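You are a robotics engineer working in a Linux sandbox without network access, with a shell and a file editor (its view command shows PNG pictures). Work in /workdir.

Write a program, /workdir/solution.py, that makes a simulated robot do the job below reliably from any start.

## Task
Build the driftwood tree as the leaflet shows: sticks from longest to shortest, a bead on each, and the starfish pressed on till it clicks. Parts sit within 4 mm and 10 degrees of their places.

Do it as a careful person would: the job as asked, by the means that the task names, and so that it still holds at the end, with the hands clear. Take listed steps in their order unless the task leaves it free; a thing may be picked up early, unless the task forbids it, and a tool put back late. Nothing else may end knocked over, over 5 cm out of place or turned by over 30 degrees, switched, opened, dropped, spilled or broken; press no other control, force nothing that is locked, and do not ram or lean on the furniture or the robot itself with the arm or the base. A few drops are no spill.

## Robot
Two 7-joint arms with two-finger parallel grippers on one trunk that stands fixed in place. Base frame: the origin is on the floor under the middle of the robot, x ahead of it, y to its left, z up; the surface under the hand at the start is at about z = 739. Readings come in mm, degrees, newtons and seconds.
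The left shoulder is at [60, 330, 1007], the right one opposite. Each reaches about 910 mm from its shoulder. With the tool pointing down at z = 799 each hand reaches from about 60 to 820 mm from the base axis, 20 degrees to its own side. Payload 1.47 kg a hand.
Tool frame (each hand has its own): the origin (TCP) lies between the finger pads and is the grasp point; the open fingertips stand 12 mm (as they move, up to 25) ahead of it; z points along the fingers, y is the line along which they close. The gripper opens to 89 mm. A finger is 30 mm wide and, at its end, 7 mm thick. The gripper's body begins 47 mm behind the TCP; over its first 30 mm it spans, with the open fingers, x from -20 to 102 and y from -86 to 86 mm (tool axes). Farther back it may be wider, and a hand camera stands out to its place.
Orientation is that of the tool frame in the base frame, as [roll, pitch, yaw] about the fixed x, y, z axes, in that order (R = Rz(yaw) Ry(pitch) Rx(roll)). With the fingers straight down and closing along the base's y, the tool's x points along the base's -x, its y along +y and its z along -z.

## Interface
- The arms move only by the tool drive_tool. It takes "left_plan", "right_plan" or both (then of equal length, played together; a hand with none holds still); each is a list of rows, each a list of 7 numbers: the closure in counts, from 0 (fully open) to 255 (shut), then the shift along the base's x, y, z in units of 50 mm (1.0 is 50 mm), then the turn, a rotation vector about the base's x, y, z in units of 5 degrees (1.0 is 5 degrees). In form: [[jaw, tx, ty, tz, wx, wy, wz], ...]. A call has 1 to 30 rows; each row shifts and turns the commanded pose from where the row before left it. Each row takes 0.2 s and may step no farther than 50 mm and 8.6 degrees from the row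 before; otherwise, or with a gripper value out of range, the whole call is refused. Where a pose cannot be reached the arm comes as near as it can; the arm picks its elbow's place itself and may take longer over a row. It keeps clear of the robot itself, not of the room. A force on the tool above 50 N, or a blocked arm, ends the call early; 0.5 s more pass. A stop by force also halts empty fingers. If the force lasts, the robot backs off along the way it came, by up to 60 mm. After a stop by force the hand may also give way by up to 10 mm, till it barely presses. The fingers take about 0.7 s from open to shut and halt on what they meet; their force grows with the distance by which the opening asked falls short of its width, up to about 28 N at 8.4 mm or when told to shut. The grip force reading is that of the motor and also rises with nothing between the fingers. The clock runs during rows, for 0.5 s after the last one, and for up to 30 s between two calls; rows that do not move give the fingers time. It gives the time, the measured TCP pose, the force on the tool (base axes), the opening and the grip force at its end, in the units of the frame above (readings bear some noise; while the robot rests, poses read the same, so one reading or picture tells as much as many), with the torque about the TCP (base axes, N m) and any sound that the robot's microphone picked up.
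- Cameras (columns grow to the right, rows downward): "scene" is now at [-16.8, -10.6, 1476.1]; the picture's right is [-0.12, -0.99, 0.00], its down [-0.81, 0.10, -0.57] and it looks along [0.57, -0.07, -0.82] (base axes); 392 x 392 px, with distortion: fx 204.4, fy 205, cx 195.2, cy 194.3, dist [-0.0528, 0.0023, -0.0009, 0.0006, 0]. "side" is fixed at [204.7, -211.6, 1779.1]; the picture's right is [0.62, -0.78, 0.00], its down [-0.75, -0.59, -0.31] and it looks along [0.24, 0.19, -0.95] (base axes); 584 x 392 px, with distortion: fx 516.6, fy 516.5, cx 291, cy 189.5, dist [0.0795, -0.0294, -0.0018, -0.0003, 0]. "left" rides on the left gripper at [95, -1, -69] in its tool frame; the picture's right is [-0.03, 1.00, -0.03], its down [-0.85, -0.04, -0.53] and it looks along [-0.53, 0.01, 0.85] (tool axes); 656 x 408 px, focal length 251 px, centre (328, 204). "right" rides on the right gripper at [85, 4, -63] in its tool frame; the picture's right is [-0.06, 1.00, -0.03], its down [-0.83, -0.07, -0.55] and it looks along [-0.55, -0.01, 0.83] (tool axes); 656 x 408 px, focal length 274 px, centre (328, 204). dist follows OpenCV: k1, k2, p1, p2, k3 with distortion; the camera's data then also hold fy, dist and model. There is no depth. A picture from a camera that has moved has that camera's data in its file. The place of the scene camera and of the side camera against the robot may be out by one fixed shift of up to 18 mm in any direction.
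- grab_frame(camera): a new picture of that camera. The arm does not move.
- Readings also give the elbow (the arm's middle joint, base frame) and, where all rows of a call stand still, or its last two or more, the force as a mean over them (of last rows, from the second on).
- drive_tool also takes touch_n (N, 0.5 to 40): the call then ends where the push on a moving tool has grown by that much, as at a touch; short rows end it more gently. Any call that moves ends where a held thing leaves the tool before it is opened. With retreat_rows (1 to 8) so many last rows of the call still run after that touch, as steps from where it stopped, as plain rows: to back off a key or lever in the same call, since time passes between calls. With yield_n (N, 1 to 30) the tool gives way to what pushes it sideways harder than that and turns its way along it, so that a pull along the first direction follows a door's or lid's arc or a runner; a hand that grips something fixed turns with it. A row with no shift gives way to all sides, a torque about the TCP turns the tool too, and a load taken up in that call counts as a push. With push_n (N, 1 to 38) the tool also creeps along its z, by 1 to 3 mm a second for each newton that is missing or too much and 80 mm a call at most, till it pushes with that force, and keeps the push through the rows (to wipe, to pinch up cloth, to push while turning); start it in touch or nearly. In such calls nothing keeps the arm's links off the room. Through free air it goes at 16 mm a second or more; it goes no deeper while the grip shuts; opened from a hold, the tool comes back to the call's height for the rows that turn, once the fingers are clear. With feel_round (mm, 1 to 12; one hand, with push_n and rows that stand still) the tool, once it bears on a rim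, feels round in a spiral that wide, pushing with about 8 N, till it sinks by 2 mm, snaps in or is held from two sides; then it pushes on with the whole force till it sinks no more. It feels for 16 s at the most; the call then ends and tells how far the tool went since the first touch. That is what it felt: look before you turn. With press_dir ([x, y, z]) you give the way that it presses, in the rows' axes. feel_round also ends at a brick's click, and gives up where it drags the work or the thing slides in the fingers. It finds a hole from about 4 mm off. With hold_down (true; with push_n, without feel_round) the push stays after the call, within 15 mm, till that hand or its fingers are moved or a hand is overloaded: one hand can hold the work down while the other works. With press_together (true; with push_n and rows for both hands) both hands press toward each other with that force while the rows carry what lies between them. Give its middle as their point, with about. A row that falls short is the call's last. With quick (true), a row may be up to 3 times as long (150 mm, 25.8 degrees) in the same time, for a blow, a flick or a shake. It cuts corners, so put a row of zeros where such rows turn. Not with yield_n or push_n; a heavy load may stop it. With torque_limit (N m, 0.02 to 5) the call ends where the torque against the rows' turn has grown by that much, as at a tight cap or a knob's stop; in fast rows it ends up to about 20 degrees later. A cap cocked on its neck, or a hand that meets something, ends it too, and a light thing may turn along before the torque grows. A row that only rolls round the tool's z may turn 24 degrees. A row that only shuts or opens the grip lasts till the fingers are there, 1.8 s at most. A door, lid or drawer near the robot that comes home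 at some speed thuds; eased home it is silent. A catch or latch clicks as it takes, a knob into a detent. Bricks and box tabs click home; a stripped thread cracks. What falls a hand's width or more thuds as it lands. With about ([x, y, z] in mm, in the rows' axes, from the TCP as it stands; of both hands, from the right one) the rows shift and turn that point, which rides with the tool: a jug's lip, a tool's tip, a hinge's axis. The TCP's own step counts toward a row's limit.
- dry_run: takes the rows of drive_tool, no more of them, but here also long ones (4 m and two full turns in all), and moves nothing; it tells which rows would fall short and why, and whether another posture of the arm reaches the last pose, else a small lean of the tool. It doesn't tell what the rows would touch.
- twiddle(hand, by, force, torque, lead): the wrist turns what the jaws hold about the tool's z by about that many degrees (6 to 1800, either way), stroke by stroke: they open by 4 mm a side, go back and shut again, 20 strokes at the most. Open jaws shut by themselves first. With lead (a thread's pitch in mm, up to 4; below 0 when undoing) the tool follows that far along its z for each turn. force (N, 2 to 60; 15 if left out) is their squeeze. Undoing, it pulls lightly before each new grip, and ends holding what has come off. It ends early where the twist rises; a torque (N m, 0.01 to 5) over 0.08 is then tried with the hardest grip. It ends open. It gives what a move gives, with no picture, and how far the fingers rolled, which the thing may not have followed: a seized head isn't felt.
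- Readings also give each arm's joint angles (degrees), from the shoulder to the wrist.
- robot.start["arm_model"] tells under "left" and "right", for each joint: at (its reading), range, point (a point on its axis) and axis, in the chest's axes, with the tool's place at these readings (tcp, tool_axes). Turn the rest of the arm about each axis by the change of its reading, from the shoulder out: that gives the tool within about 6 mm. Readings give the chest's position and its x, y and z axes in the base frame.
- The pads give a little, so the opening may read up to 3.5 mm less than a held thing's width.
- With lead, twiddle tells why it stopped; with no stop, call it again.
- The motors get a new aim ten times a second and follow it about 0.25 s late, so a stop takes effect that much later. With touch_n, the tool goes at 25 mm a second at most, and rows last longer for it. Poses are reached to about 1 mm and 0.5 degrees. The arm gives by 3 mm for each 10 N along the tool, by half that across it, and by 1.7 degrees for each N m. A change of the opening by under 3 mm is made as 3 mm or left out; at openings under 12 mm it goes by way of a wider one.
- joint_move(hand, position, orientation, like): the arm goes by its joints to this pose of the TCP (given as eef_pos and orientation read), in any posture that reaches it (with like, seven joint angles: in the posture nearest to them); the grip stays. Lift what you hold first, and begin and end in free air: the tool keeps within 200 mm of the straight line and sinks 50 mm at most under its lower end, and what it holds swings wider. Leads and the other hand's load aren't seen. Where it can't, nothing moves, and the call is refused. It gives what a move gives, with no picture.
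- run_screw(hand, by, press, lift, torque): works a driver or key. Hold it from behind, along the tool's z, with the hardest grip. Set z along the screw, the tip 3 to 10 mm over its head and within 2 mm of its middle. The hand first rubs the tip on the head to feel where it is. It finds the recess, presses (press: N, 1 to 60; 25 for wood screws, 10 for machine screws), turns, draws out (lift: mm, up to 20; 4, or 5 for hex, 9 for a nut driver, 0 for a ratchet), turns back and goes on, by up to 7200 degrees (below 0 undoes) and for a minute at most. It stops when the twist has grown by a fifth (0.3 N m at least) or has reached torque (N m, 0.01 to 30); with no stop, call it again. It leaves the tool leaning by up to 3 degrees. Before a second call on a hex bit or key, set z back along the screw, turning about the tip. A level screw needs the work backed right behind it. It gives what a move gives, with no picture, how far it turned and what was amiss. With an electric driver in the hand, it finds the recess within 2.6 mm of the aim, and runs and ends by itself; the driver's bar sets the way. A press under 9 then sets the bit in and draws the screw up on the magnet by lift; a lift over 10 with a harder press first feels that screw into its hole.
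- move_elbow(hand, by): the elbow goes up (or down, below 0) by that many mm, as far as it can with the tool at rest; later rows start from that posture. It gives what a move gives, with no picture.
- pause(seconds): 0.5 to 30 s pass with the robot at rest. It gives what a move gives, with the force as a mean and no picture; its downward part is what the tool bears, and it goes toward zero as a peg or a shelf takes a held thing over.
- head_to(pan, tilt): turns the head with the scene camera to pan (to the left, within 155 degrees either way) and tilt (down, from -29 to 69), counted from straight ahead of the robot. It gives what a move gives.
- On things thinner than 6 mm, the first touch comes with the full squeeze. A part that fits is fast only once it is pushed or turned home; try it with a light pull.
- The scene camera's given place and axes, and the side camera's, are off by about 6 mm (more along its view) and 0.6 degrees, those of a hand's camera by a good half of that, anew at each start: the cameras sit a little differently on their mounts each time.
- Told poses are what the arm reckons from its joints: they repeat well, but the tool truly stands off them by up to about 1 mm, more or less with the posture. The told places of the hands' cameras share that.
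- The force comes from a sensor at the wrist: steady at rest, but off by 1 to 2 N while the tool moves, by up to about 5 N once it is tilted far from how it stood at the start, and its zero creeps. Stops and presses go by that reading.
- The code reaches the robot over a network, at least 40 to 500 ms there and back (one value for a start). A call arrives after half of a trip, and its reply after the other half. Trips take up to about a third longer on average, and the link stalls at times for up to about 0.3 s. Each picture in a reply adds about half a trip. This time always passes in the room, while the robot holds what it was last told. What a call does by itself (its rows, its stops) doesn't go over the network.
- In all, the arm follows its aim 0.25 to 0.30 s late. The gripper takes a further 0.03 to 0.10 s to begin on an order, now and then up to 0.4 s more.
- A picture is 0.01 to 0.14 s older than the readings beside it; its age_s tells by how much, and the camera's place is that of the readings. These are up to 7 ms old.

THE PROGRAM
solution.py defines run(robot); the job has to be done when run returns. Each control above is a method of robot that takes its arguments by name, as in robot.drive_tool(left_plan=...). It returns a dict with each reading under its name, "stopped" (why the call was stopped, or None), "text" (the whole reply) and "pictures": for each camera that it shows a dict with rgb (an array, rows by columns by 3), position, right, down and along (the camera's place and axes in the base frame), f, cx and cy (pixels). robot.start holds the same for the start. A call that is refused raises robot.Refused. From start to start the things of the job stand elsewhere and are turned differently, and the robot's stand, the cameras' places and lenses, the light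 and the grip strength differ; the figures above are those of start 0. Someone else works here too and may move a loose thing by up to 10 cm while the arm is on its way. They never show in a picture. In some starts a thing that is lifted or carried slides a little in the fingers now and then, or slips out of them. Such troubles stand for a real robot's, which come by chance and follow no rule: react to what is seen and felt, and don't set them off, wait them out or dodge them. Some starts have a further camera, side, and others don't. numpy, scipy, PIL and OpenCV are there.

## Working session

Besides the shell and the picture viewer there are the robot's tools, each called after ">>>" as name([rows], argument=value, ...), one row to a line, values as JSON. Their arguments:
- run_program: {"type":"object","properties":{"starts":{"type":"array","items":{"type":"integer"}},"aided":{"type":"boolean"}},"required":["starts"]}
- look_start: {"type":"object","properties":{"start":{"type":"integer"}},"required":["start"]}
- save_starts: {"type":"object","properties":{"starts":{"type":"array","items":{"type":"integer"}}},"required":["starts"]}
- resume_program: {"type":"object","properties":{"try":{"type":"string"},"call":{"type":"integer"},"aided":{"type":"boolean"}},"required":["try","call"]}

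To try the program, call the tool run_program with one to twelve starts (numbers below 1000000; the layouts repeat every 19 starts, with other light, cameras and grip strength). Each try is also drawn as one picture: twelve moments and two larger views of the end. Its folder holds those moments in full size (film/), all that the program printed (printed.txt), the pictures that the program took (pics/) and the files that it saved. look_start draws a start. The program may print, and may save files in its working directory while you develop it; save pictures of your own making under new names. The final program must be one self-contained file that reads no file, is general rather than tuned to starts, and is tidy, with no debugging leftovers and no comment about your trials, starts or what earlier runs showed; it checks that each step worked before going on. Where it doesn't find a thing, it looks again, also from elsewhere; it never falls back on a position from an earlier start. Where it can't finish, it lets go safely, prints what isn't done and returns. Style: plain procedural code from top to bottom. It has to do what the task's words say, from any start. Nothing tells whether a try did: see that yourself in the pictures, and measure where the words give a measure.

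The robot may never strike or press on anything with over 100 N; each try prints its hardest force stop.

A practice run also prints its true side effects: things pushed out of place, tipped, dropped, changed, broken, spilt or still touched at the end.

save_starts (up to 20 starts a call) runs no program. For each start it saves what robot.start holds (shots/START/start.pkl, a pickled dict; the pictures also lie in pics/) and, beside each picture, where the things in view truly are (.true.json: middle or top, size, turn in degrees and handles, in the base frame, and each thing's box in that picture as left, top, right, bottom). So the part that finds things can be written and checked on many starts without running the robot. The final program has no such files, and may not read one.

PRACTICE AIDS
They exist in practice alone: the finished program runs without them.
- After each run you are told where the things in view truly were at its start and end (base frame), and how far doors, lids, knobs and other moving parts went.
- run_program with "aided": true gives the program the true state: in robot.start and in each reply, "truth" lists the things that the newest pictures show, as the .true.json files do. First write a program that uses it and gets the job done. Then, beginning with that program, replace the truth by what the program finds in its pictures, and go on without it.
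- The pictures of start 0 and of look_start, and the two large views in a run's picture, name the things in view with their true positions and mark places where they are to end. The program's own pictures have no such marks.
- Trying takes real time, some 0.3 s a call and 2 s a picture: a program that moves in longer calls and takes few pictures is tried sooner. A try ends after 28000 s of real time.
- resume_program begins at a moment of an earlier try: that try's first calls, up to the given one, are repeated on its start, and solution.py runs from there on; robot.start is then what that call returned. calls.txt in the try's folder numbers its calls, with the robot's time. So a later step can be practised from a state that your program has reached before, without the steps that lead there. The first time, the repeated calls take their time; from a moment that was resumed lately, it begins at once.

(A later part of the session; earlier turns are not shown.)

```bash
cd /workdir && sed -n 520,1040p solution.py
```

```text
def spot_fingertips(views):
    """The pixels at which one camera's views show the outer corners of the open fingertips."""
    step, reach, leg = 0.25, 12, 6
    across, along = np.mgrid[-leg:leg + step:step, -leg:leg + step:step]
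    edges = [np.sign(a) * (abs(a) < 1.6) * (b < 0) for a, b in ((across, along), (along, across + 3))]
    across, along = np.mgrid[-reach - leg:reach + leg:step, -reach - leg:reach + leg:step]
    pixels = []
    for tip in FINGERTIPS:
        points = tip + np.dstack([0 * along, np.sign(tip[1]) * across, along])
        light = np.mean([sample(view, view.tcp + points @ view.axes.T)[..., 2] for view in views], 0)
        scores = np.prod([ndimage.correlate(light, edge).clip(0) for edge in edges], 0)
        pixels.append(project(views[0], views[0].tcp + views[0].axes @ points.reshape(-1, 3)[scores.argmax()]))
    return np.array(pixels)


def calibrate(world, views):
    """Finds the table's height and the cameras' mounts that make all sightings of each part agree
    and that put the fingertips where the pictures show them."""
    per_arm = [[view for view in views if view.arm is arm] for arm in world.arms.values()]
    tips = [(own[0], spot_fingertips(own)) for own in per_arm if own]
    groups = [group for group in group_sightings(views, world.table, 22) if len(group) > 1]
    if len(groups) < 5:
        raise Trouble("too few parts are in sight")

    def misfit(guess):
        world.arms["left"].mount, world.arms["right"].mount, world.table = guess[:6], guess[6:12], guess[12]
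        errors = [guess[:12] / np.tile([3, 3, 3, 0.35, 0.35, 0.35], 2)]
        for view, pixels in tips:
            errors.append((project(view, view.tcp + FINGERTIPS @ view.axes.T) - pixels).ravel() / 0.7)
        for group in groups:
            places = np.array([on_level(part.view, part.pixel, world.table + HEIGHT[part.kind] / 2) for part in group])
            errors.append((places - places.mean(0))[:, :2].ravel() / 0.6)
        return np.concatenate(errors)

    rough = optimize.least_squares(misfit, np.r_[np.zeros(12), world.table], loss="soft_l1").x
    misfit(optimize.least_squares(misfit, rough, loss="cauchy").x)


def spot_stone(view, table):
    """The bare stone, if it is wholly in view."""
    z = table + STONE_HEIGHT / 2
    values = sample(view, lattice(AREA_ORIGIN, AREA_SIZE, z))
    for cells in patches((values[..., 0] > 0.16) & (values[..., 3] > 0.5), 41):
        stone, around = outline(cells + AREA_ORIGIN), surroundings(values, cells, 6)
        stands_free = around[:, 3].min() > 0.5 and is_table(around).mean() > 0.7
        if stands_free and 110 < stone.length < 165 and 90 < stone.breadth:
            place = camera(view)[0]
            stone.slant, stone.warm = apart(stone.xy, place) / (place[2] - z), np.median(values[tuple(cells.T)][:, 0])
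            return stone
    return None


def stone_direction(view, stone, table):
    """The stone's long axis, from both the oval and the squarish part of its outline as seen from above."""
    turns, radii = np.arange(0, 360, 3), np.arange(0.28, 0.6, 0.002) * stone.length
    directions = np.array([[level(stone.yaw + turn)] for turn in turns])
    rays = at(stone.xy, table + STONE_HEIGHT / 2) + radii[:, None] * directions
    waves = np.fft.rfft(radii[(sample(view, rays)[..., 0] > 0.6 * stone.warm).argmin(1)])
    return stone.yaw - np.degrees(np.angle(waves[2]) / 2 + np.clip(np.angle(-waves[4]), -0.6, 0.6) / 4) / 2


def redness(values):
    return values[..., 0] / 2 - values[..., 1]


def orange_masks(values):
    """Where samples show the starfish, by several measures, as its hue varies and the wooden block's is near to it."""
    shares = [tint / max(np.percentile(tint, 98), 1) for tint in (redness(values) / 0.45, values[..., 0])]
    return [np.interp(share, ramp, (0, 1)) for share in shares for ramp in ((0.6, 0.78), (0.73, 0.85))]


def star_arms(scale):
    """Points on each of the starfish's five arms about its centre; it spans x and stands along z."""
    arm = np.array([(wide * np.cos(a), thick * np.sin(a), out) for a in np.arange(8) * np.pi / 4
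                    for out, wide, thick in ((0, 8, 7), (11, 8, 5.5), (20, 6, 4), (31.5, 2.2, 1.5))])
    return scale * np.array([Rotation.from_euler("y", 72 * n, degrees=True).apply(arm) for n in range(5)])


def fit_star(views, centre, yaws, scale, kind="star"):
    """Shifts and turns a starfish, upright or fallen, till it covers the orange of the views best."""
    crops, arms = [], star_arms(scale) if kind == "star" else star_arms(scale)[..., [2, 0, 1]]
    for view in views:
        reach = 50 * scale * view.lens[0, 0] / np.linalg.norm(centre - view.told_place)
        low = np.int32(np.maximum(project(view, centre) - reach, 0))
        high = np.int32(project(view, centre) + reach)
        crops.append((view, low, orange_masks(view.image[low[1]:high[1], low[0]:high[0]] - view.arm.table_colour)))

    def mismatch(guess):
        points = at(guess, centre[2]) + arms @ Rotation.from_euler("z", guess[2], degrees=True).as_matrix().T
        overlaps = []
        for view, low, masks in crops:
            drawn = np.zeros(np.array(masks[0].shape) * 3, np.uint8)
            for pixels in project(view, points):
                cv2.fillConvexPoly(drawn, cv2.convexHull(np.int32((pixels - low) * 3 + 1.5)), 255)
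            drawn = cv2.resize(drawn, masks[0].shape[::-1], interpolation=cv2.INTER_AREA) / 255
            overlaps.append(max(np.minimum(drawn, seen).sum() / (np.maximum(drawn, seen).sum() + 1) for seen in masks))
        return 1 - np.mean(overlaps)

    guess = min((np.r_[centre[:2], yaw] for yaw in yaws), key=mismatch)
    for steps in ((4, 4, 12), (-1.5, -1.5, -4)):
        simplex = guess + np.vstack([np.zeros(3), np.diag(steps)])
        guess = optimize.minimize(mismatch, guess, method="Nelder-Mead",
                                  options={"initial_simplex": simplex, "xatol": 0.1, "maxfev": 120}).x
    return Record(kind=kind, colour="orange", number=0, xy=guess[:2], yaw=guess[2], length=STAR_SPAN * scale,
                  stray=kind != "star", match=1 - mismatch(guess))


def star_foot(world, xy):
    """How high over the table a starfish stands at this place: it is first found on its block."""
    return BLOCK_HEIGHT * world.scale if world.block is None or apart(xy, world.block) < 35 else 0.0


def star_centre(world, xy, kind="star"):
    height = star_foot(world, xy) + STAR_CENTRE * world.scale if kind == "star" else HEIGHT[kind] * world.scale / 2
    return at(xy, world.table + height)


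def top_arm_direction(views, star, world):
    """Which way the arm of a fallen starfish points that lies opposite its brass socket."""
    def brass(yaw):
        socket = star_centre(world, star.xy, star.kind) - 0.8 * STAR_CENTRE * world.scale * level(yaw) + 4 * CIRCLE
        return np.mean([sample(view, socket)[:, :2] for view in views])

    return max(star.yaw + np.arange(0, 360, 72), key=brass)


def spot_star(views, world):
    """The starfish, standing or fallen: the most star-shaped of the orange things."""
    step, fits = 3, []
    for kind, height in (("star", BLOCK_HEIGHT + STAR_CENTRE), ("fallen star", HEIGHT["fallen star"] / 2)):
        points = lattice(AREA_ORIGIN, AREA_SIZE, world.table + height * world.scale, step)
        values = np.array([sample(view, points) for view in views])
        orange = np.interp(np.maximum(redness(values), 0.4 * values[..., 0]), (0.33, 0.6), (0, 1))
        votes = (orange * values[..., 3]).sum(0) / (values[..., 3].sum(0) + 1)
        votes = cv2.GaussianBlur(votes, (0, 0), 4 / step)
        for cell in np.argwhere((votes > 0.3) & (votes == ndimage.maximum_filter(votes, 60 // step))):
            point = star_centre(world, points[tuple(cell)], kind)
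            clear = [view for view in views if sample(view, point + star_arms(1.4))[..., 3].min() > 0.5]
            clear = sorted(clear, key=lambda view: apart(view.told_place, point))[:3]
            if clear:
                fits.append(fit_star(clear, point, range(0, 180, 15), world.scale, kind))
                if kind != "star":
                    fits[-1].yaw = top_arm_direction(clear, fits[-1], world)
    fits = [fit for fit in fits
            if fit.match > 0.6 + 0.1 * fit.stray and on_map(world.first_room, fit.xy) < CLUTTER_HEIGHT]
    return max(fits, key=lambda fit: fit.match, default=None)


def rim_contrast(view, centres, radius):
    """Inside less outside all round level circles about these centres: (..., direction, channel)."""
    inside, outside = (sample(view, centres[..., None, :] + (radius + d) * CIRCLE) for d in (-0.7, 0.7))
    return (inside - outside)[..., :3]


def spot_hole_in_hand(views, kind, scale):
    """Where the held part's hole is from the fingertips' corner, ahead and to the left, and how distinct it is."""
    rims = [(HOLE_RADIUS, HEIGHT[kind]), (HOLE_RADIUS, 0)] + [(WIDTH[kind] / 2, 0.7 * HEIGHT[kind])] * (kind == "bead")
    shifts = lattice((-8, -1.4), (16.1, 2.9), -GRIP_HEIGHT, 0.2)
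    scores = []
    for view in views:
        centres = view.corner + shifts @ np.array([level(view.heading), level(view.heading + 90), UP])
        for radius, height in rims:
            edge = np.linalg.norm(rim_contrast(view, centres + height * scale * UP, radius * scale), axis=-1)
            scores.append((edge / (edge + 0.2)).mean(-1))
    scores = np.mean(scores, 0)
    return shifts.reshape(-1, 3)[scores.argmax(), :2].astype(float), scores.max()


def spot_rod_tip(views, guess, reach, scale):
    """The rod's shiny tip, a small bright disc on which the views agree, and how distinct it is.
    The farther from the guess, the more distinct it has to be."""
    step, half = 0.25, reach + 5
    origin = guess[:2] - half
    places = guess + np.mgrid[-reach:reach:step, -reach:reach:step, -7:7:0.5].reshape(3, -1).T
    scores = 0
    for view in views:
        edge = rim_contrast(view, lattice(origin, (2 * half, 2 * half), guess[2], step), ROD_RADIUS * scale)[..., 2]
        cells = (on_level(view, project(view, places), guess[2])[:, :2] - origin) / step
        scores = scores + ndimage.map_coordinates((edge / (abs(edge) + 0.15)).mean(-1), cells.T, order=1) / len(views)
    best = np.argmax(scores + 0.25 * np.exp(-((places - guess) ** 2).sum(1) / 25))
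    return places[best], scores[best]


def bare_table(views, table):
    """The map of where some view shows the table's top, a cell for each square mm."""
    bare = np.zeros(AREA_SIZE, np.uint8)
    for view in views:
        shown = is_table(cv2.blur(sample(view, lattice(AREA_ORIGIN, AREA_SIZE, table + 5)), (3, 3)))
        for cells in patches(shown, 7):
            if len(cells) > 8000:
                bare[tuple(cells.T)] = 1
    labels, _ = ndimage.label(bare)
    return labels == 1 + np.bincount(labels.ravel(), minlength=2)[1:].argmax()


def spot_leaflet(bare, stone):
    """The middle and direction of the leaflet's lower edge: where the bare table ends behind the stone."""
    columns = np.arange(-110, 111) + int(stone.xy[1] - AREA_ORIGIN[1])
    rows = len(bare) - bare[::-1, columns].argmax(0)
    slope = np.median(rows[100:] - rows[:-100]) / 100
    point = AREA_ORIGIN + [np.median(rows - slope * (columns - columns.mean())), columns.mean()]
    yaw = -np.degrees(np.arctan(slope))
    ends = []
    for side in (90, -90):
        line = point + 25 * level(yaw)[:2] + np.outer(np.arange(400), level(yaw + side)[:2])
        ends.append(line[ndimage.map_coordinates(bare, (line - AREA_ORIGIN).T, order=0).argmax()])
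    return Record(xy=np.mean(ends, 0) - 25 * level(yaw)[:2], yaw=yaw)


def on_leaflet(world, across, upward):
    """Points of the leaflet's sheet, given from its left edge and from its lower one."""
    leaflet, slope = world.leaflet, np.radians(LEAFLET_SLOPE)
    up = level(leaflet.yaw) * np.cos(slope) + UP * np.sin(slope)
    return (at(leaflet.xy, world.table + 3) + (across[..., None] - LEAFLET_SIZE[0] / 2) * level(leaflet.yaw - 90)
            + upward[..., None] * up)


def read_bead_colours(view, world):
    """The colour of the bead that each of the leaflet's steps 2 to 8 calls for."""
    upward, across = np.mgrid[-16:16, -22:22]
    colours = []
    for cell in range(1, 8):
        values = sample(view, on_leaflet(world, across + 73 + 100 * (cell % 4), upward + 262 - 88 * (cell // 4)))
        if values[..., 3].mean() < 0.9:
            return None
        values = cv2.GaussianBlur(values - np.median(values, (0, 1)), (0, 0), 2)
        colours.append("green" if values[..., 1].max() > 0.17 else "blue" if values[..., 0].min() < -0.4 else "white")
    return colours


# ---------------------------------------------------------------- choosing a hand and its way of standing

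def seat_height(world, built):
    """How high over the table the tree stands with so many sticks and beads on it."""
    return world.scale * (STONE_HEIGHT + (built + 1) // 2 * HEIGHT["stick"] + built // 2 * HEIGHT["bead"])


def footprint(xy, yaw, length, width):
    """The map's cells under a bar with round ends."""
    mask = np.zeros(np.array(AREA_SIZE) // CELL, np.uint8)
    half = level(yaw)[:2] * max(length - width, 0) / 2
    ends = [np.int32(np.round((xy + way * half - AREA_ORIGIN) / CELL))[::-1].tolist() for way in (1, -1)]
    return cv2.line(mask, *ends, 1, int(round(width / CELL))) > 0


def part_footprint(world, part, margin=0.0):
    length = 0 if part.kind == "bead" else part.length
    return footprint(part.xy, part.yaw, length + 2 * margin, BREADTH[part.kind] * world.scale + 2 * margin)


def tree_heights(world, built):
    """The height map of the stone, the rod and the sticks among the first so many parts."""
    stone, scale = world.stone, world.scale
    heights = sum(footprint(stone.xy, stone.yaw, *(size * scale * STONE_SIZE)) * share * seat_height(world, 0)
                  for size, share in ((1.02, 0.7), (0.9, 0.3)))
    for number in range((built + 1) // 2):
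        cells = footprint(stone.xy, stone.yaw + STICK_TURNS[number], STICK_LENGTHS[number] * scale + 8, 32 * scale)
        heights[cells] = seat_height(world, 2 * number + 1)
    heights[footprint(stone.xy, 0, 0, 26)] = ROD_HEIGHT * scale
    return heights


def map_room(world, bare):
    """Maps the table's free top, and the heights of what stands on it besides the kit."""
    bare = bare[::CELL, ::CELL]
    top = convex_hull(bare)
    kit = cv2.dilate(np.uint8(tree_heights(world, world.built) > 0), disc(24 / CELL)) > 0
    for part in world.loose:
        if part.kind != "star":
            kit |= part_footprint(world, part, 6)
    others = cv2.morphologyEx(cv2.erode(top, disc(24 / CELL)) & np.uint8(~bare & ~kit), cv2.MORPH_OPEN, disc(5))
    heights = cv2.morphologyEx(others, cv2.MORPH_CLOSE, disc(24 / CELL)) * CLUTTER_HEIGHT
    if world.block is not None:
        block = footprint(world.block, 0, 0, 100 * world.scale)
        heights[block] = np.minimum(heights[block], BLOCK_HEIGHT * world.scale)
    offsets = lattice(AREA_ORIGIN, AREA_SIZE, 0, CELL) - at(world.leaflet.xy, 0)
    behind, beside = offsets @ level(world.leaflet.yaw), offsets @ level(world.leaflet.yaw + 90)
    sheet = (behind > -2) & (abs(beside) < LEAFLET_SIZE[0] / 2 + 4)
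    heights[sheet] = np.minimum(8 + behind[sheet] * np.tan(np.radians(LEAFLET_SLOPE)), 265)
    world.room, world.table_top = heights, cv2.erode(top, disc(2 * TABLE_MARGIN / CELL), borderValue=0) > 0


def obstacles(world, built=None, ignored=()):
    """Height maps of all that is in the way (of the tree only if built is given), widened by each of the margins."""
    heights = world.room if built is None else np.maximum(world.room, tree_heights(world, built))
    for part in world.loose:
        if not any(part is other for other in ignored):
            height = HEIGHT[part.kind] * world.scale + (star_foot(world, part.xy) if part.kind == "star" else 0)
            heights = np.maximum(heights, part_footprint(world, part) * height)
    return {margin: (cv2.dilate if margin > 0 else cv2.erode)(np.float32(heights), disc(2 * abs(margin) / CELL))
            for margin in (-4, -2, 0, 2, 4, 8, 18, 30)}


def block_points(xs, ys, zs, step):
    axes = [np.linspace(low, high, int((high - low) / step) + 2) for low, high in (xs, ys, zs)]
    return np.array(np.meshgrid(*axes)).reshape(3, -1).T


@lru_cache
def hand_points(opening):
    """Points in the tool frame on the fingers, and on the rest of the hand up to the wrist."""
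    inner = opening / 2
    finger = block_points((-15, 15), (0, 7), (-15, 25), 5)
    finger[:, 1] = inner + finger[:, 1] * np.interp(finger[:, 2], (-15, 25), (2, 1))
    hand = np.vstack([block_points((-15, 15), (-inner - 20, inner + 20), (-30, -15), 12),
                      block_points((-18, 18), (-inner - 40, inner + 40), (-75, -32), 12),
                      block_points((-22, 30), (-55, 55), (-90, -48), 16),
                      block_points((30, 108), (-25, 25), (-90, -50), 16),
                      block_points((-58, 45), (-45, 45), (-126, -80), 12),
                      block_points((-48, 48), (-48, 48), (-200, -126), 16)])
    return np.vstack([finger, finger * [1, -1, 1]]), hand


def arm_points(arm, pose):
    """Points on the underside of wherever the wrist and the forearm may be, as the elbow swivels."""
    tool, wrist = attitude(*pose[3:])[:, 2], wrist_of(pose)
    span = np.linalg.norm(arm.shoulder - wrist)
    back = (arm.shoulder - wrist) / span
    side = level(bearing(back) + 90)
    bend = np.arccos(np.clip((span ** 2 + FOREARM ** 2 - UPPER_ARM ** 2) / (2 * span * FOREARM), -1, 1))
    bend += np.radians(FOREARM_KINK)
    centres = []
    for swivel in np.radians([-45, 0, 45]):
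        along = back * np.cos(bend) + (np.cross(back, side) * np.cos(swivel) + side * np.sin(swivel)) * np.sin(bend)
        hinge = np.cross(tool, along) / np.linalg.norm(np.cross(tool, along))
        centres += [out * along + way * FOREARM_CRANK * hinge for out in range(0, 200, 45) for way in (-1, 0, 1)]
        centres += [way * WRIST_OFFSET * np.cross(hinge, tool) for way in ((1,) if pose[4] < 35 else (1, -1))]
    bowl = np.array([rim * np.cos(dip) - UP * np.sin(dip) for rim in CIRCLE[::4] for dip in (0.3, 1.1)])
    return (wrist + np.array(centres)[:, None] + ARM_RADIUS * bowl).reshape(-1, 3)


def lift_needed(world, arm, pose, opening, maps):
    """By how much a hand would have to stay above this pose to be clear of everything, also on its way down.
    There is one height map for the fingers, one for the rest of the hand and one for the arm."""
    axes = attitude(*pose[3:])
    groups = [pose[:3] + (points - CORNER) @ axes.T for points in hand_points(round(opening))] + [arm_points(arm, pose)]
    lift = 0.0
    for points, heights, gap in zip(groups, maps, (2, 4, 6)):
        below = on_map(heights, points)
        lift = max(lift, np.max((world.table + below + gap - points[:, 2])[below > 0], initial=0.0))
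    return lift


def strain(arm, pose):
    """How awkward a pose is for the arm; infinite where it is plainly out of reach."""
    wrist = wrist_of(pose)
    span = np.hypot(apart(wrist, arm.shoulder), 170)
    twist = abs(wrap(pose[3] - bearing(wrist - arm.shoulder)))
    if span < 250 or too_far(arm, pose) or twist > 150 or wrist[0] < 110:
        return np.inf
    return ((span - 470) / 170) ** 4 + (twist / 90) ** 2 + (max(0, 260 - wrist[0]) / 100) ** 2


def passing_lean(arm):
    """The least lean at which the rod passes in front of the hand's camera."""
    out, back = arm.eye[0] - CORNER[0], CORNER[2] - arm.eye[2]
    return min(np.degrees(np.arctan2(out, back) + np.arcsin(17.5 / np.hypot(out, back))), 58.5)


def leans_for(world, arm, built):
    """The leans with which the next part can be led down to its seat."""
    if built == STAR_TURN:
        return [36, 46]
    bare_rod = ROD_HEIGHT * world.scale - seat_height(world, built)
    return [passing_lean(arm), 40] if bare_rod < 115 else [passing_lean(arm)]


def grip_height(world, part):
    """How high over the table the fingertips' corner is when it grips this part."""
    return star_foot(world, part.xy) + STAR_GRIP_HEIGHT if part.kind == "star" else GRIP_HEIGHT


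def cheapest(options, count=None):
    return sorted(options, key=lambda option: option.cost)[:count]


def headings_along(part, yaw):
    return range(0, 360, 15) if part.kind == "bead" else (yaw, yaw + 180)


def bad_record(ways, arm, pose):
    """What it adds to the cost of a pose that it was part of these ways, which failed."""
    return sum(2 for way in ways for stance in (way.grip, way.end)
               if way.arm is arm and abs(stance.pose - pose).max() < 12)


def stances(world, arm, width, place, headings, lean, maps, short=0.0, most_lift=0.0):
    """The ways in which a hand can stand round a part so wide at a place, or that far short of it, best first."""
    found = []
    for heading in headings:
        pose = pose_for(arm, place - short * level(heading), heading, lean)
        cost, fits = strain(arm, pose) + bad_record(world.failed, arm, pose), []
        if cost == np.inf or too_far(arm, raised(pose, carry_height(world) if most_lift else pose[2] + HOVER)):
            continue
        for slack, margins, penalty in CLEARANCES:
            opening = width * world.scale + slack
            lift = lift_needed(world, arm, pose, opening, [maps[margin] for margin in margins])
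            if lift > most_lift:
                break
            fits.append(Record(cost=cost + penalty + 3 * (lift > 0) + lift / 10, pose=pose, short=short,
                               opening=opening, lift=lift))
        found += cheapest(fits, 1)
    return cheapest(found)


def grips(world, arm, part, lean, maps, short=0.0, headings=None):
    dip = 2 * CORNER[0] * np.sin(np.radians(min(lean, 0)))  # leaning back, the other corner is the lower one
    place = at(part.xy, world.table + grip_height(world, part) + dip)
    return stances(world, arm, WIDTH[part.kind], place, headings or headings_along(part, part.yaw), lean, maps, short)


def wanted_yaw(world, built):
    return world.stone.yaw + (STICK_TURNS[built // 2] if built < STAR_TURN else 0)


def placings(world, part, built):
    """For each arm and lean, the ways to stand at the seat of the next part."""
    maps = obstacles(world, ignored=[part])
    seat = at(world.stone.xy, world.table + seat_height(world, built) + GRIP_HEIGHT)
    headings = headings_along(part, wanted_yaw(world, built))
    return [(arm, lean, stances(world, arm, WIDTH[part.kind], seat, headings, lean, maps, most_lift=60))
            for arm in world.arms.values() for lean in leans_for(world, arm, built)]


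def ways_to_tree(world, part, ends, maps):
    """The ways to take a part from where it lies to the tree in one grip."""
    return [Record(arm=arm, part=part, grip=grip, end=end, laid=None, cost=grip.cost + end.cost + 0.3 * arm.parked)
            for arm, lean, stands in ends if stands
            for grip in grips(world, arm, part, lean, maps)[:5:2] for end in stands[:2]]


def righting_grips(world, arm, star, maps):
    """The ways to grip a fallen starfish by the tips of its legs, its socket pointing ahead."""
    return grips(world, arm, star, RIGHTING_LEAN, maps, -STAR_TOES * world.scale - 1.5, [star.yaw + 180])


def loose_grips(world, arm, part, maps):
    """The ways to grip a part only to lay it elsewhere: with any lean, and a stick also off its middle."""
    if part.kind == "fallen star":
        return cheapest(grip for lean, middle in PAD_MIDDLE.items() for turn, way in ((0, 1), (180, -1)) for grip in
                        grips(world, arm, part, lean, maps, middle + way * STAR_TOES * world.scale,
                              [part.yaw + turn + other_arm for other_arm in (0, 144, -144)]))
    found, shares = [], [0, 0.15, 0.3] + [0.5 - 8 / part.length] * part.stray if part.kind == "stick" else [0]
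    for lean, middle in PAD_MIDDLE.items():
        for share in shares:
            for grip in grips(world, arm, part, lean, maps, middle + share * part.length)[:2]:
                grip.cost += abs(30 - lean) / 40 + 3 * share
                found.append(grip)
    return cheapest(found)


def layings(world, arm, part, grip, laid, maps):
    """The ways to stand when a part that was taken with this grip is laid down, or a fallen starfish stood up."""
    if laid.kind == part.kind:
        headings = [grip.pose[3] + laid.yaw - part.yaw] if part.kind == "fallen star" else None
        return grips(world, arm, laid, grip.pose[4], maps, grip.short, headings)
    lean = RIGHTING_LEAN - 90
    foot = star_centre(world, part.xy, part.kind) - STAR_CENTRE * world.scale * level(part.yaw)
    ahead, _, above = attitude(0, lean) @ attitude(*grip.pose[3:]).T @ (foot - grip.pose[:3])
    place = at(laid.xy, world.table - above)
    return stances(world, arm, STAR_SPAN + 4, place, (laid.yaw + 90, laid.yaw - 90), lean, maps, ahead)


def free_places(world, part, maps, away_from=None):
    """The part as it would lie at each free place of the table, the handiest places first."""
    spots = np.vstack([part.xy, np.mgrid[300:700:20, -360:400:20].reshape(2, -1).T])
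    reach = np.linspace(-0.5, 0.5, 15)[:, None] * (part.length - 20 if part.kind != "bead" else 0)
    yaws = {"bead": [0], "fallen star": range(0, 360, 30)}.get(part.kind, range(0, 180, 15))
    free = world.table_top & (maps[30] == 0)
    if away_from:
        free &= ~part_footprint(world, away_from, ELBOW_ROOM)
    for xy in sorted(spots, key=lambda xy: apart(xy, part.xy) + 1.5 * apart(xy, (470, 0))):
        for yaw in yaws:
            if on_map(free, xy + reach * level(yaw)[:2]).all():
                yield changed(part, xy=xy, yaw=yaw, stray=part.kind == "fallen star", match=0)


def ways_aside(world, part, built, away_from=None):
    """The ways to lay a part down elsewhere, so that it can go on a tree of so many parts in one grip, or
    else be stood up. The worse the best one found, the longer the search goes on."""
    def for_both(find, thing, maps):
        return [(arm, grip) for arm in world.arms.values() for grip in find(world, arm, thing, maps)[:3]]

    now, then = obstacles(world, world.built, [part]), obstacles(world, built, [part])
    starts = for_both(righting_grips, part, now) if part.kind == "fallen star" else []
    starts = [(arm, grip) for arm, grip in starts if grip.cost < 5]
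    afterward = changed(part, kind="star") if starts else part
    starts, ends, ways = starts or for_both(loose_grips, part, now), placings(world, part, built), []
    for laid in free_places(world, afterward, then, away_from) if starts else ():
        if laid.stray:
            onwards = [grip for _, grip in for_both(righting_grips, laid, then)]
        else:
            onwards = ways_to_tree(world, laid, ends, then)
        for onward in cheapest(onwards, 1):
            cost = DETOUR_COST + onward.cost + apart(laid.xy, part.xy) / 300
            options = [Record(arm=arm, part=part, grip=grip, end=end, laid=laid, cost=cost + grip.cost + end.cost)
                       for arm, grip in starts for end in layings(world, arm, part, grip, laid, now)[:1]]
            ways += cheapest(options, 2)
        if len(ways) > 30 * max(1, min((way.cost - way.grip.cost - DETOUR_COST for way in ways), default=0)):
            break
    return ways


def lift_along(world, way, poses, margins, loaded=True):
    """By how much a path would have to be raised for the hand, and the way's part in it, to clear everything."""
    maps = obstacles(world, world.built, [way.part])
    lifts = []
    for pose in np.vstack([np.linspace(start, goal, 20) for start, goal in zip(poses, poses[1:])]):
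        load = footprint((pose[:3] + way.grip.short * level(pose[3]))[:2], pose[3], way.part.length, WIDTH["stick"])
        lifts += [world.table + loaded * maps[margins[0]][load].max(initial=0) - pose[2],
                  lift_needed(world, way.arm, pose, way.grip.opening, [maps[margin] for margin in margins])]
    return max(lifts)


def passage_height(world, way):
    """How high the corner has to go to carry the part over to its new place."""
    if not way.laid:
        return carry_height(world)
    poses = [way.grip.pose, way.end.pose]
    return min(max(pose[2] for pose in poses) + lift_along(world, way, poses, (30, 30, 30)) + 25, carry_height(world))
```

```bash
cd /workdir && sed -n 1040,1571p solution.py
```

```text
def rod_tip(world):
    """Where the last few sightings put the rod's tip."""
    return np.median(world.tips[-5:], 0)


def aiming_poses(world, heading, lean):
    """Poses to both sides of the rod's tip, from which the camera sees it past the held part."""
    middle = rod_tip(world) + (38 if world.built == STAR_TURN else 28) * UP - 25 * level(heading)
    return [np.r_[middle + side * level(heading + 90), heading, lean] for side in (38, -38)]


def approach(world, ways):
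    """Brings a hand over its part for the best of these ways that the arm can follow, and gives that way.
    Ways like one that it cannot follow count as worse."""
    def cost(way):
        return way.cost + sum(bad_record(dead_ends, way.arm, stance.pose) for stance in (way.grip, way.end))

    dead_ends = []
    for _ in range(min(len(ways), 12)):
        way = min((way for way in ways if not any(way is bad for bad in dead_ends)), key=cost)
        arm, grip, end, high = way.arm, way.grip.pose, way.end.pose, passage_height(world, way)
        hover = raised(grip, grip[2] + HOVER)
        descent = way_up(arm, hover, swing_height(world))[::-1] + [hover]
        carrying = [over(arm, end, high)] if way.laid else aiming_poses(world, *end[3:])
        path = [hover, grip, over(arm, grip, high), *carrying, end]
        if lift_along(world, way, descent, (0, 0, 4), not way.part.stray) <= 0:
            make_room_for(world, arm)
            if swing_to(world, arm, descent[0]) and can_reach(arm, path):
                return way
        dead_ends.append(way)
        world.failed.append(way)
    return None


# ---------------------------------------------------------------- looking round

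def look(arm):
    come_to_rest(arm)
    return make_view(arm, arm.robot.grab_frame(camera=arm.name)["pictures"][arm.name])


def look_wide(arm):
    if arm.jaw:
        set_jaw(arm, FULL_OPENING)
        rest(arm, 1)
    return look(arm)


def look_from(world, xy, headings=range(0, 360, 30), lean=32):
    """A view with a hand's camera over this place, taken by whichever arm gets there more easily."""
    options = []
    for arm in world.arms.values():
        for heading in headings:
            corner = at(xy - (attitude(heading, lean) @ (arm.eye - CORNER))[:2], swing_height(world))
            pose = over(arm, pose_for(arm, corner, heading, lean), corner[2])
            options.append((strain(arm, pose) + arm.parked + apart(pose, corner) / 10, arm, pose))
    for _, arm, pose in sorted(options, key=lambda option: option[0])[:8]:
        make_room_for(world, arm)
        if swing_to(world, arm, pose):
            return look_wide(arm)
    raise Trouble("no camera gets to where it has to look")


def sweep(world, aside):
    """Views of the whole work area from both hands; aside shifts the places they are taken from."""
    views = []
    for arm in world.arms.values():
        rise(arm, swing_height(world))
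    for arm in sorted(world.arms.values(), key=lambda arm: arm.parked):
        make_room_for(world, arm)
        own, side = [], SIDE[arm.name]
        for x, y, heading, lean in SURVEY_POSES:
            pose = np.array([x + aside, side * (y + aside), swing_height(world), side * heading, lean])
            if swing_to(world, arm, pose):
                own.append(look_wide(arm))
        if own:
            learn_table_colour(arm, own, world.table)
        views += own
    return views


def update_parts(world, views):
    """Brings the list of loose parts up to date with what these views show."""
    seen = [group[0] for group in group_sightings(views, world.table, 10)]
    for part in seen:
        part.xy = part.hole
        part.number = abs(STICK_LENGTHS * world.scale - part.length).argmin() if part.kind == "stick" else None
    star = spot_star(views, world)
    if star and all(star.match > old.match for old in world.loose if old.colour == "orange"):
        seen.append(star)
        world.block = star.xy if world.block is None else world.block

    def same(new, old):
        if new.colour != old.colour:
            return False
        return apart(new.xy, old.xy) < 15 if old.kind == "bead" else new.number == old.number

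    def outdated(old):
        middle = at(old.xy, world.table + grip_height(world, old) + 7) + 7 * CIRCLE
        return any(same(new, old) for new in seen) or any(is_table(sample(view, middle)).mean() > 0.6 for view in views)

    world.loose = seen + [old for old in world.loose if not outdated(old)]


def find_stone(world, views):
    """Finds the bare stone in these views and measures it in one more, from straight above."""
    stones = [stone for stone in (spot_stone(view, world.table) for view in views) if stone]
    if not stones:
        return
    views.append(look_from(world, min(stones, key=lambda stone: stone.slant).xy))
    stone = spot_stone(views[-1], world.table)
    if stone:
        stone.yaw = stone_direction(views[-1], stone, world.table)
        world.stone, world.top, world.tips = stone, stone, [at(stone.xy, world.table + ROD_HEIGHT * world.scale)]


def first_survey(world, aside):
    """Finds the table, the kit and the leaflet, and reads the leaflet."""
    views = sweep(world, aside)
    calibrate(world, views)
    lengths = [group[0].length for group in group_sightings(views, world.table, 10) if group[0].kind == "stick"]
    if len(lengths) < 4:
        raise Trouble("the sticks are not in sight")
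    world.scale = min(np.arange(0.88, 1.22, 0.002),
                      key=lambda scale: np.abs(np.subtract.outer(lengths, STICK_LENGTHS * scale)).min(1).sum())
    world.stone, world.loose, world.block, world.first_room = None, [], None, np.zeros((1, 1))
    find_stone(world, views)
    if not world.stone:
        raise Trouble("the stone is not in sight")
    update_parts(world, views)
    bare = bare_table(views, world.table)
    world.leaflet = spot_leaflet(bare, world.stone)
    map_room(world, bare)
    front = world.leaflet.xy - (120 + aside) * level(world.leaflet.yaw)[:2]
    colours = read_bead_colours(look_from(world, front, world.leaflet.yaw + np.array([-15, 0, 15]), 58), world)
    if len(world.loose) != PART_COUNT:
        raise Trouble(f"{len(world.loose)} parts are in sight instead of {PART_COUNT}")
    if sorted(part.number for part in world.loose if part.kind == "stick") != list(range(len(STICK_LENGTHS))):
        raise Trouble("the sticks cannot be told apart by their lengths")
    if sorted(colours or []) != sorted(part.colour for part in world.loose if part.kind == "bead"):
        raise Trouble("the beads on the leaflet are not those on the table")
    world.colours, world.kit, world.first_room = colours, list(world.loose), world.room


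def parts_for(world, built, among):
    """Those among some parts that would do as the next one on a tree of so many."""
    if built == STAR_TURN:
        return [part for part in among if part.colour == "orange"]
    if built % 2:
        return [part for part in among if part.colour == world.colours[built // 2]]
    return [part for part in among if part.kind == "stick" and part.number == built // 2]


def is_on_tree(world, part):
    """Whether a look at the tree shows this part on top, rather than the one before it."""
    view = look_from(world, world.stone.xy - [50, 0])
    if part.kind == "star":
        centre = rod_tip(world) + UP * (STAR_CENTRE - SOCKET_DEPTH) * world.scale
        return fit_star([view], centre, range(0, 180, 15), world.scale).match > 0.5
    ring = at(world.stone.xy, world.table + seat_height(world, world.built + 1)) + 7.5 * CIRCLE
    warm = np.median(sample(view, ring)[:, 0])
    return abs(warm - part.warm) < abs(warm - world.top.warm)


def look_again(world, setbacks, way):
    """After a first setback a look from over its place, after further ones over the whole table."""
    if setbacks == 1 and way:
        update_parts(world, [look_from(world, way.part.xy)])
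        return
    views = sweep(world, 35 * (setbacks % 3 - 1))
    if not world.built:
        find_stone(world, views)
    update_parts(world, views)
    if world.built < STAR_TURN and not parts_for(world, world.built, world.loose):
        taken = world.first_room + tree_heights(world, world.built) > 0
        for part in world.loose:
            taken |= part_footprint(world, part, 2)
        stray = spot_stray(views, world, parts_for(world, world.built, world.kit)[0], taken)
        world.loose += [stray] if stray else []
    map_room(world, bare_table(views, world.table))


# ---------------------------------------------------------------- handling parts

def check_from_above(world, arm, part):
    """Measures a part's place once more from just over it."""
    view = look(arm)
    if part.kind == "star":
        star = fit_star([view], star_centre(world, part.xy), [part.yaw], world.scale)
        xy, there = star.xy, star.match > 0.6 and abs(wrap(star.yaw - part.yaw, 180)) < 10
    else:
        top = world.table + HEIGHT[part.kind] * world.scale
        xy, depth = dark_spot(view, part.xy, top, 7)
        rim = sample(view, at(xy, top) + 7 * CIRCLE)
        there = depth > 0.1 and np.median(tints(rim)[part.colour.replace("wood", "white")]) > 1
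    if not there or apart(xy, part.xy) > 6:
        raise Trouble(f"the {part.kind} is no longer where it was")
    part.xy = xy


def feel_down(arm, part, z, leeway):
    """Lowers the open fingers round a part to the height of the grip; beside one that lies, they feel for the table."""
    if part.stray:
        if go_to_height(arm, z + 25, touch=5):
            raise Trouble(f"something is in the way to the {part.kind}")
        go_to_height(arm, z - 5, 1.5, touch=3)
    elif go_to_height(arm, z + (0 if part.kind == "star" else 10), touch=5):
        raise Trouble(f"something is in the way to the {part.kind}")
    elif part.kind == "star":
        return
    elif not go_to_height(arm, z - 12, 1.5, touch=3) or arm.corner[2] > z + leeway:
        raise Trouble("the table is not felt where it was seen")
    if part.stray or arm.corner[2] < z + 2:
        shift(arm, UP * (GRIP_HEIGHT + 0.3))


def way_out(world, part):
    """The level shift that takes a part out from under the branches."""
    tree, outward = tree_heights(world, world.built) > 0, level(bearing(part.xy - world.stone.xy))
    for distance in range(0, 120, 10):
        if not tree[part_footprint(world, changed(part, xy=part.xy + distance * outward[:2]), 8)].any():
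            break
    return distance * outward


def pick_up(world, way):
    """Comes down round a part, grips it and lifts it off the table."""
    arm, part, grip = way.arm, way.part, way.grip
    width = WIDTH[part.kind] * world.scale
    set_jaw(arm, width + 20)
    come_down(arm, raised(grip.pose, grip.pose[2] + HOVER))
    if not part.stray:
        check_from_above(world, arm, part)
    corner = at(part.xy, grip.pose[2]) - grip.short * level(grip.pose[3])
    set_jaw(arm, grip.opening)
    settle_at(arm, at(corner, arm.corner[2] - 15))
    feel_down(arm, part, corner[2], 6 if way.laid else 3)
    squeeze(arm, width - 8 if part.kind == "fallen star" else 0)
    rest(arm)
    if abs(arm.opening - width) > (14 if part.stray else 8 if way.laid else 5):
        raise Trouble(f"the fingers did not close on the {part.kind}")
    world.held = Record(part=part, home=pose_of(arm), opening=grip.opening, on_rod=False)
    squeeze(arm, arm.opening - 3.5)
    if part.stray:
        shift(arm, way_out(world, part) + 4 * UP, 5, touch=12)
    shift(arm, 25 * UP, 10)


def put_down(arm, pose, via):
    """Carries the held part at the height via to a pose on the table, and lowers it till it bears."""
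    rise(arm, via)
    come_down(arm, raised(pose, min(pose[2] + 40, via)))
    if not go_to_height(arm, pose[2] + 9, touch=5):
        go_to_height(arm, pose[2] - 9, 1.5, touch=3)


def tip_over(world, arm, part, opening):
    """Lets go of a part that stands on its side and strokes it over with a fingertip, away from the tree."""
    set_jaw(arm, opening)
    rest(arm)
    shift(arm, 0.83 * WIDTH[part.kind] * world.scale * UP)
    sides = level(arm.heading + 90), level(arm.heading - 90)
    away = max(sides, key=lambda side: apart(arm.corner + side, world.stone.xy))
    shift(arm, away * (opening / 2 + 18) + 3 * UP, 4, touch=5)


def let_go(world, arm, opening):
    set_jaw(arm, opening)
    world.held = None
    rest(arm)
    shift(arm, 20 * UP, 10)
    rise(arm, swing_height(world))


def sight_rod_tip(world, views):
    """Where the rod's tip is: as these views show it, unless earlier sightings speak against them."""
    known, last, well_known = rod_tip(world), world.tips[-1], len(world.tips) > 2
    tip, clearness = spot_rod_tip(views, known, 8, world.scale)
    if clearness > 0.45:
        world.tips.append(tip)
        world.stone.xy = rod_tip(world)[:2]
    if well_known and (clearness <= 0.45 or np.linalg.norm(tip - [known, last], axis=1).min() > 3):
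        return known
    if clearness < 0.25:
        raise Trouble("the rod's tip is not in sight")
    return tip


def aim_at_rod(world, arm, heading, lean):
    """Looks at the rod's tip from both sides; gives the pose that sets the held part's hole on it."""
    kind, views = world.held.part.kind, []
    for pose in aiming_poses(world, heading, lean):
        move_to(arm, pose)
        views.append(look(arm))
    tip = sight_rod_tip(world, views)
    if kind == "star":
        centres = [view.corner + UP * (STAR_CENTRE * world.scale - STAR_GRIP_HEIGHT) for view in views]
        fits = [fit_star([view], centre, [heading], world.scale) for view, centre in zip(views, centres)]
        ahead = np.mean([fit.xy - view.corner[:2] for fit, view in zip(fits, views)], 0) @ level(heading)[:2]
        heading -= np.mean([fit.yaw for fit in fits]) - arm.heading
        return np.r_[tip - ahead * level(heading) + UP * STAR_GRIP_HEIGHT, heading, lean]
    (ahead, left), clearness = spot_hole_in_hand(views, kind, world.scale)
    if clearness < 0.35:
        raise Trouble(f"the {kind} has shifted in the fingers")
    return np.r_[tip - ahead * level(heading) - left * level(heading + 90) + UP * GRIP_HEIGHT, heading, lean]


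def start_on_rod(arm, aim):
    """Lowers the hole over the rod's tip, trying round the aim if it bears on the rim; tells whether it went on."""
    move_to(arm, raised(aim, aim[2] + 14))
    for miss, turn in ((0, 0), (2, 0), (2, 180), (2, 90), (2, 270), (4, 0), (4, 180)):
        settle_at(arm, aim[:3] + miss * level(arm.heading + turn) + 8 * UP)
        go_to_height(arm, aim[2] - 9, 1.5, touch=9)
        if arm.corner[2] < aim[2] - 6:
            return True
        go_to_height(arm, aim[2] + 8, 10)
    return False


def lead_down(world, arm, seat, lift):
    """Leads a threaded part down the rod till it bears on the tree, or to lift above that; tells whether it bears."""
    seat += world.seat_error
    for _ in range(6):
        stopped = arm.corner[2] > seat + 9 and go_to_height(arm, seat + max(lift, 7), touch=6)
        if not stopped and (lift or not go_to_height(arm, seat - 10, 2, touch=6)):
            return False
        if arm.corner[2] < seat + 6:
            world.seat_error += (arm.corner[2] - seat) / 2
            return True
        rest(arm)
        shift(arm, UP + np.clip(at(arm.force, 0) * 0.3, -1.2, 1.2))
    return False


def press_home(arm):
    """Presses straight down, a little harder each time, and eases off again; tells whether it clicked."""
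    rest(arm)
    unloaded, place = arm.force, arm.corner
    if not go_to_height(arm, place[2] - 22, 1.5, touch=6):
        raise Trouble("the starfish found no seat")
    seat, clicked = arm.corner[2], False
    for _ in range(24):
        clicked = "snap" in arm.heard or "click" in arm.heard
        if clicked or (arm.force - unloaded)[2] > 40 or arm.corner[2] < seat - 6:
            break
        shift(arm, at(0.7 * (place - arm.corner), -2.5))
    for _ in range(16):
        push = (arm.force - unloaded)[2]
        if push < 1.5:
            break
        shift(arm, at(0.7 * (place - arm.corner), np.clip(0.35 * push, 1.2, 5)))
        clicked = clicked or "snap" in arm.heard
    return clicked


def press_from_above(world):
    """Presses on the top of a starfish that sits on the rod, with the shut fingers."""
    top = rod_tip(world) + UP * (HEIGHT["star"] - SOCKET_DEPTH) * world.scale
    poses = [(arm, pose_for(arm, top + 40 * UP + CORNER[0] * attitude(heading, lean)[:, 0], heading, lean))
             for arm in world.arms.values() for heading in range(0, 360, 45) for lean in (0, 15)]
    for arm, pose in sorted(poses, key=lambda option: strain(*option) + option[1][4] / 3)[:10]:
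        make_room_for(world, arm)
        if swing_to(world, arm, raised(pose, pose[2] + 40)) and can_reach(arm, [raised(pose, top[2] - 30)]):
            set_jaw(arm, 0.3)
            go_to_height(arm, pose[2] - 25)
            world.clicked = press_home(arm)
            go_to_height(arm, pose[2] + 40)
            break
    if not world.clicked:
        raise Trouble("the starfish did not click")


def count_in(world, part):
    world.loose = without(world.loose, part)
    world.top, world.built, world.carried, world.failed = part, world.built + 1, None, []


def add_to_tree(world, way):
    """Takes a part from the table to its seat on the tree."""
    arm, part, end = way.arm, way.part, way.end
    pick_up(world, way)
    world.carried = part
    rise(arm, carry_height(world))
    if not any(start_on_rod(arm, aim_at_rod(world, arm, *end.pose[3:])) for _ in range(2)):
        raise Trouble("the hole does not go over the rod")
    world.held.on_rod = True
    if part.kind == "star":
        world.topped = True
        squeeze(arm)
        seated = world.clicked = press_home(arm)
    else:
        seated = lead_down(world, arm, end.pose[2], end.lift)
        if arm.corner[2] > max(rod_tip(world)[2] - 4, end.pose[2] + end.lift + 9):
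            world.held.on_rod = False
            raise Trouble(f"the {part.kind} rests on the rod's tip")
    let_go(world, arm, end.opening)
    if not seated and not is_on_tree(world, part):
        raise Trouble(f"the {part.kind} is not on the tree")
    count_in(world, part)


def lay_aside(world, way):
    """Moves a part to a better place on the table, the right way up, and looks how it lies there."""
    arm, part = way.arm, way.part
    pick_up(world, way)
    on_side = part.stray and arm.opening < (WIDTH[part.kind] + HEIGHT[part.kind]) / 2 * world.scale
    put_down(arm, way.end.pose, passage_height(world, way))
    if on_side and part.colour != "orange":
        tip_over(world, arm, part, way.end.opening)
    let_go(world, arm, way.end.opening)
    world.loose = without(world.loose, part) + [way.laid]
    update_parts(world, [look_from(world, way.laid.xy)])


def resting_pose(world, arm, held):
    """Where to put a held part back: where it lay, but the starfish on the bare table, away from its peg."""
    if held.part.kind == "star":
        maps = obstacles(world, world.built, [held.part])
        for laid in free_places(world, held.part, maps):
            for stance in grips(world, arm, laid, arm.lean, maps):
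                if stance.cost < 1.5:
                    return stance.pose
    return held.home


def make_safe(world):
    """After trouble: a part still held goes back on the table, and the hands rise clear."""
    for arm in world.arms.values():
        if arm.empty_under:
            held, world.held = world.held, None
            if held and arm.opening > arm.empty_under and not held.on_rod and arm.corner[2] > held.home[2] + 5:
                put_down(arm, resting_pose(world, arm, held), carry_height(world))
            let_go(world, arm, max(arm.opening, 20) + 8)
        rise(arm, carry_height(world))


# ---------------------------------------------------------------- the job

def last_turn(world, part):
    """How many parts the tree will have, at the most, when this one is due."""
    return max((built for built in range(PART_COUNT) if parts_for(world, built, [part])), default=0)


def is_shut_in(world, part):
    """Whether the branches will keep the hands from a part by the time of its turn."""
    turn = last_turn(world, part)
    if part.kind == "star" or turn <= world.built or apart(part.xy, world.stone.xy) > 220:
        return False
    maps = obstacles(world, turn, [other for other in world.loose if other.kind != "star"])
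    covered = (tree_heights(world, turn)[part_footprint(world, part, 4)] > seat_height(world, 0) + 1).any()
    return covered or all(grip.cost > 7 for arm in world.arms.values() for grip in loose_grips(world, arm, part, maps))


def choose_way(world):
    """Decides what to move next and brings a hand over it: a part that the next stick would shut in,
    else the part that is due, to the tree or to a better place, else a part that lies in its way."""
    if world.built in (0, 2, 4):
        for part in world.loose:
            way = is_shut_in(world, part) and approach(world, ways_aside(world, part, last_turn(world, part)))
            if way:
                return way
    parts = parts_for(world, world.built, world.loose)
    if not parts:
        raise Trouble("the next part is not in sight")
    ways = [way for part in parts if not part.stray for way in
            ways_to_tree(world, part, placings(world, part, world.built), obstacles(world, world.built, [part]))]
    way = (approach(world, [way for way in ways if way.cost < DETOUR_COST + 3])
           or approach(world, ways + ways_aside(world, parts[0], world.built)))
    round_it = part_footprint(world, parts[0], 0.8 * ELBOW_ROOM)
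    for other in sorted(world.loose, key=lambda other: apart(other.xy, parts[0].xy))[1:]:
        if not way and other.kind != "star" and (part_footprint(world, other) & round_it).any():
            way = approach(world, ways_aside(world, other, last_turn(world, other), away_from=parts[0]))
    if not way:
        raise Trouble(f"no hand can get at the next {parts[0].kind}")
    return way


def take_stock(world, setbacks, way):
    """After a setback, on the given way if any: finds out where things are now."""
    make_safe(world)
    if world.carried and is_on_tree(world, world.carried):
        count_in(world, world.carried)
    elif world.colours:
        world.carried, world.loose = None, without(world.loose, way and way.part)
        look_again(world, setbacks, way)


def build(world):
    """Surveys the table and builds the tree, taking stock anew after each setback."""
    setbacks, detours, way = 0, 0, None
    while not world.clicked and setbacks < 8 and detours < 12:
        try:
            if setbacks:
                take_stock(world, setbacks, way)
            way = None
            if not world.colours:
                first_survey(world, 35 * ((setbacks + 1) % 3 - 1))
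            elif world.built == PART_COUNT:
                press_from_above(world)
            else:
                way = choose_way(world)
                if way.laid:
                    lay_aside(world, way)
                else:
                    add_to_tree(world, way)
                detours = detours + 1 if way.laid else 0
            setbacks = 0
        except Trouble as trouble:
            print(f"Setback: {trouble}.")
            setbacks += 1
            world.failed += [way] if way else []


def run(robot):
    world = Record(arms={name: make_arm(robot, name) for name in HANDS}, table=739.0, scale=1.16, colours=None,
                   built=0, loose=[], held=None, carried=None, failed=[], seat_error=0.0, topped=False, clicked=False)
    build(world)
    try:
        make_safe(world)
        for arm in world.arms.values():
            park(world, arm)
    except Trouble as trouble:
        print(f"The hands may not be clear: {trouble}.")
    if world.clicked:
        print("The tree is built.")
    elif world.built == PART_COUNT:
        print("Not done: the starfish is on the rod but has not clicked home.")
    else:
        sticks, beads = 7 - (world.built + 1) // 2, 7 - world.built // 2
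        print(f"Not done: {sticks} sticks, {beads} beads and the starfish are not on the tree.")
```

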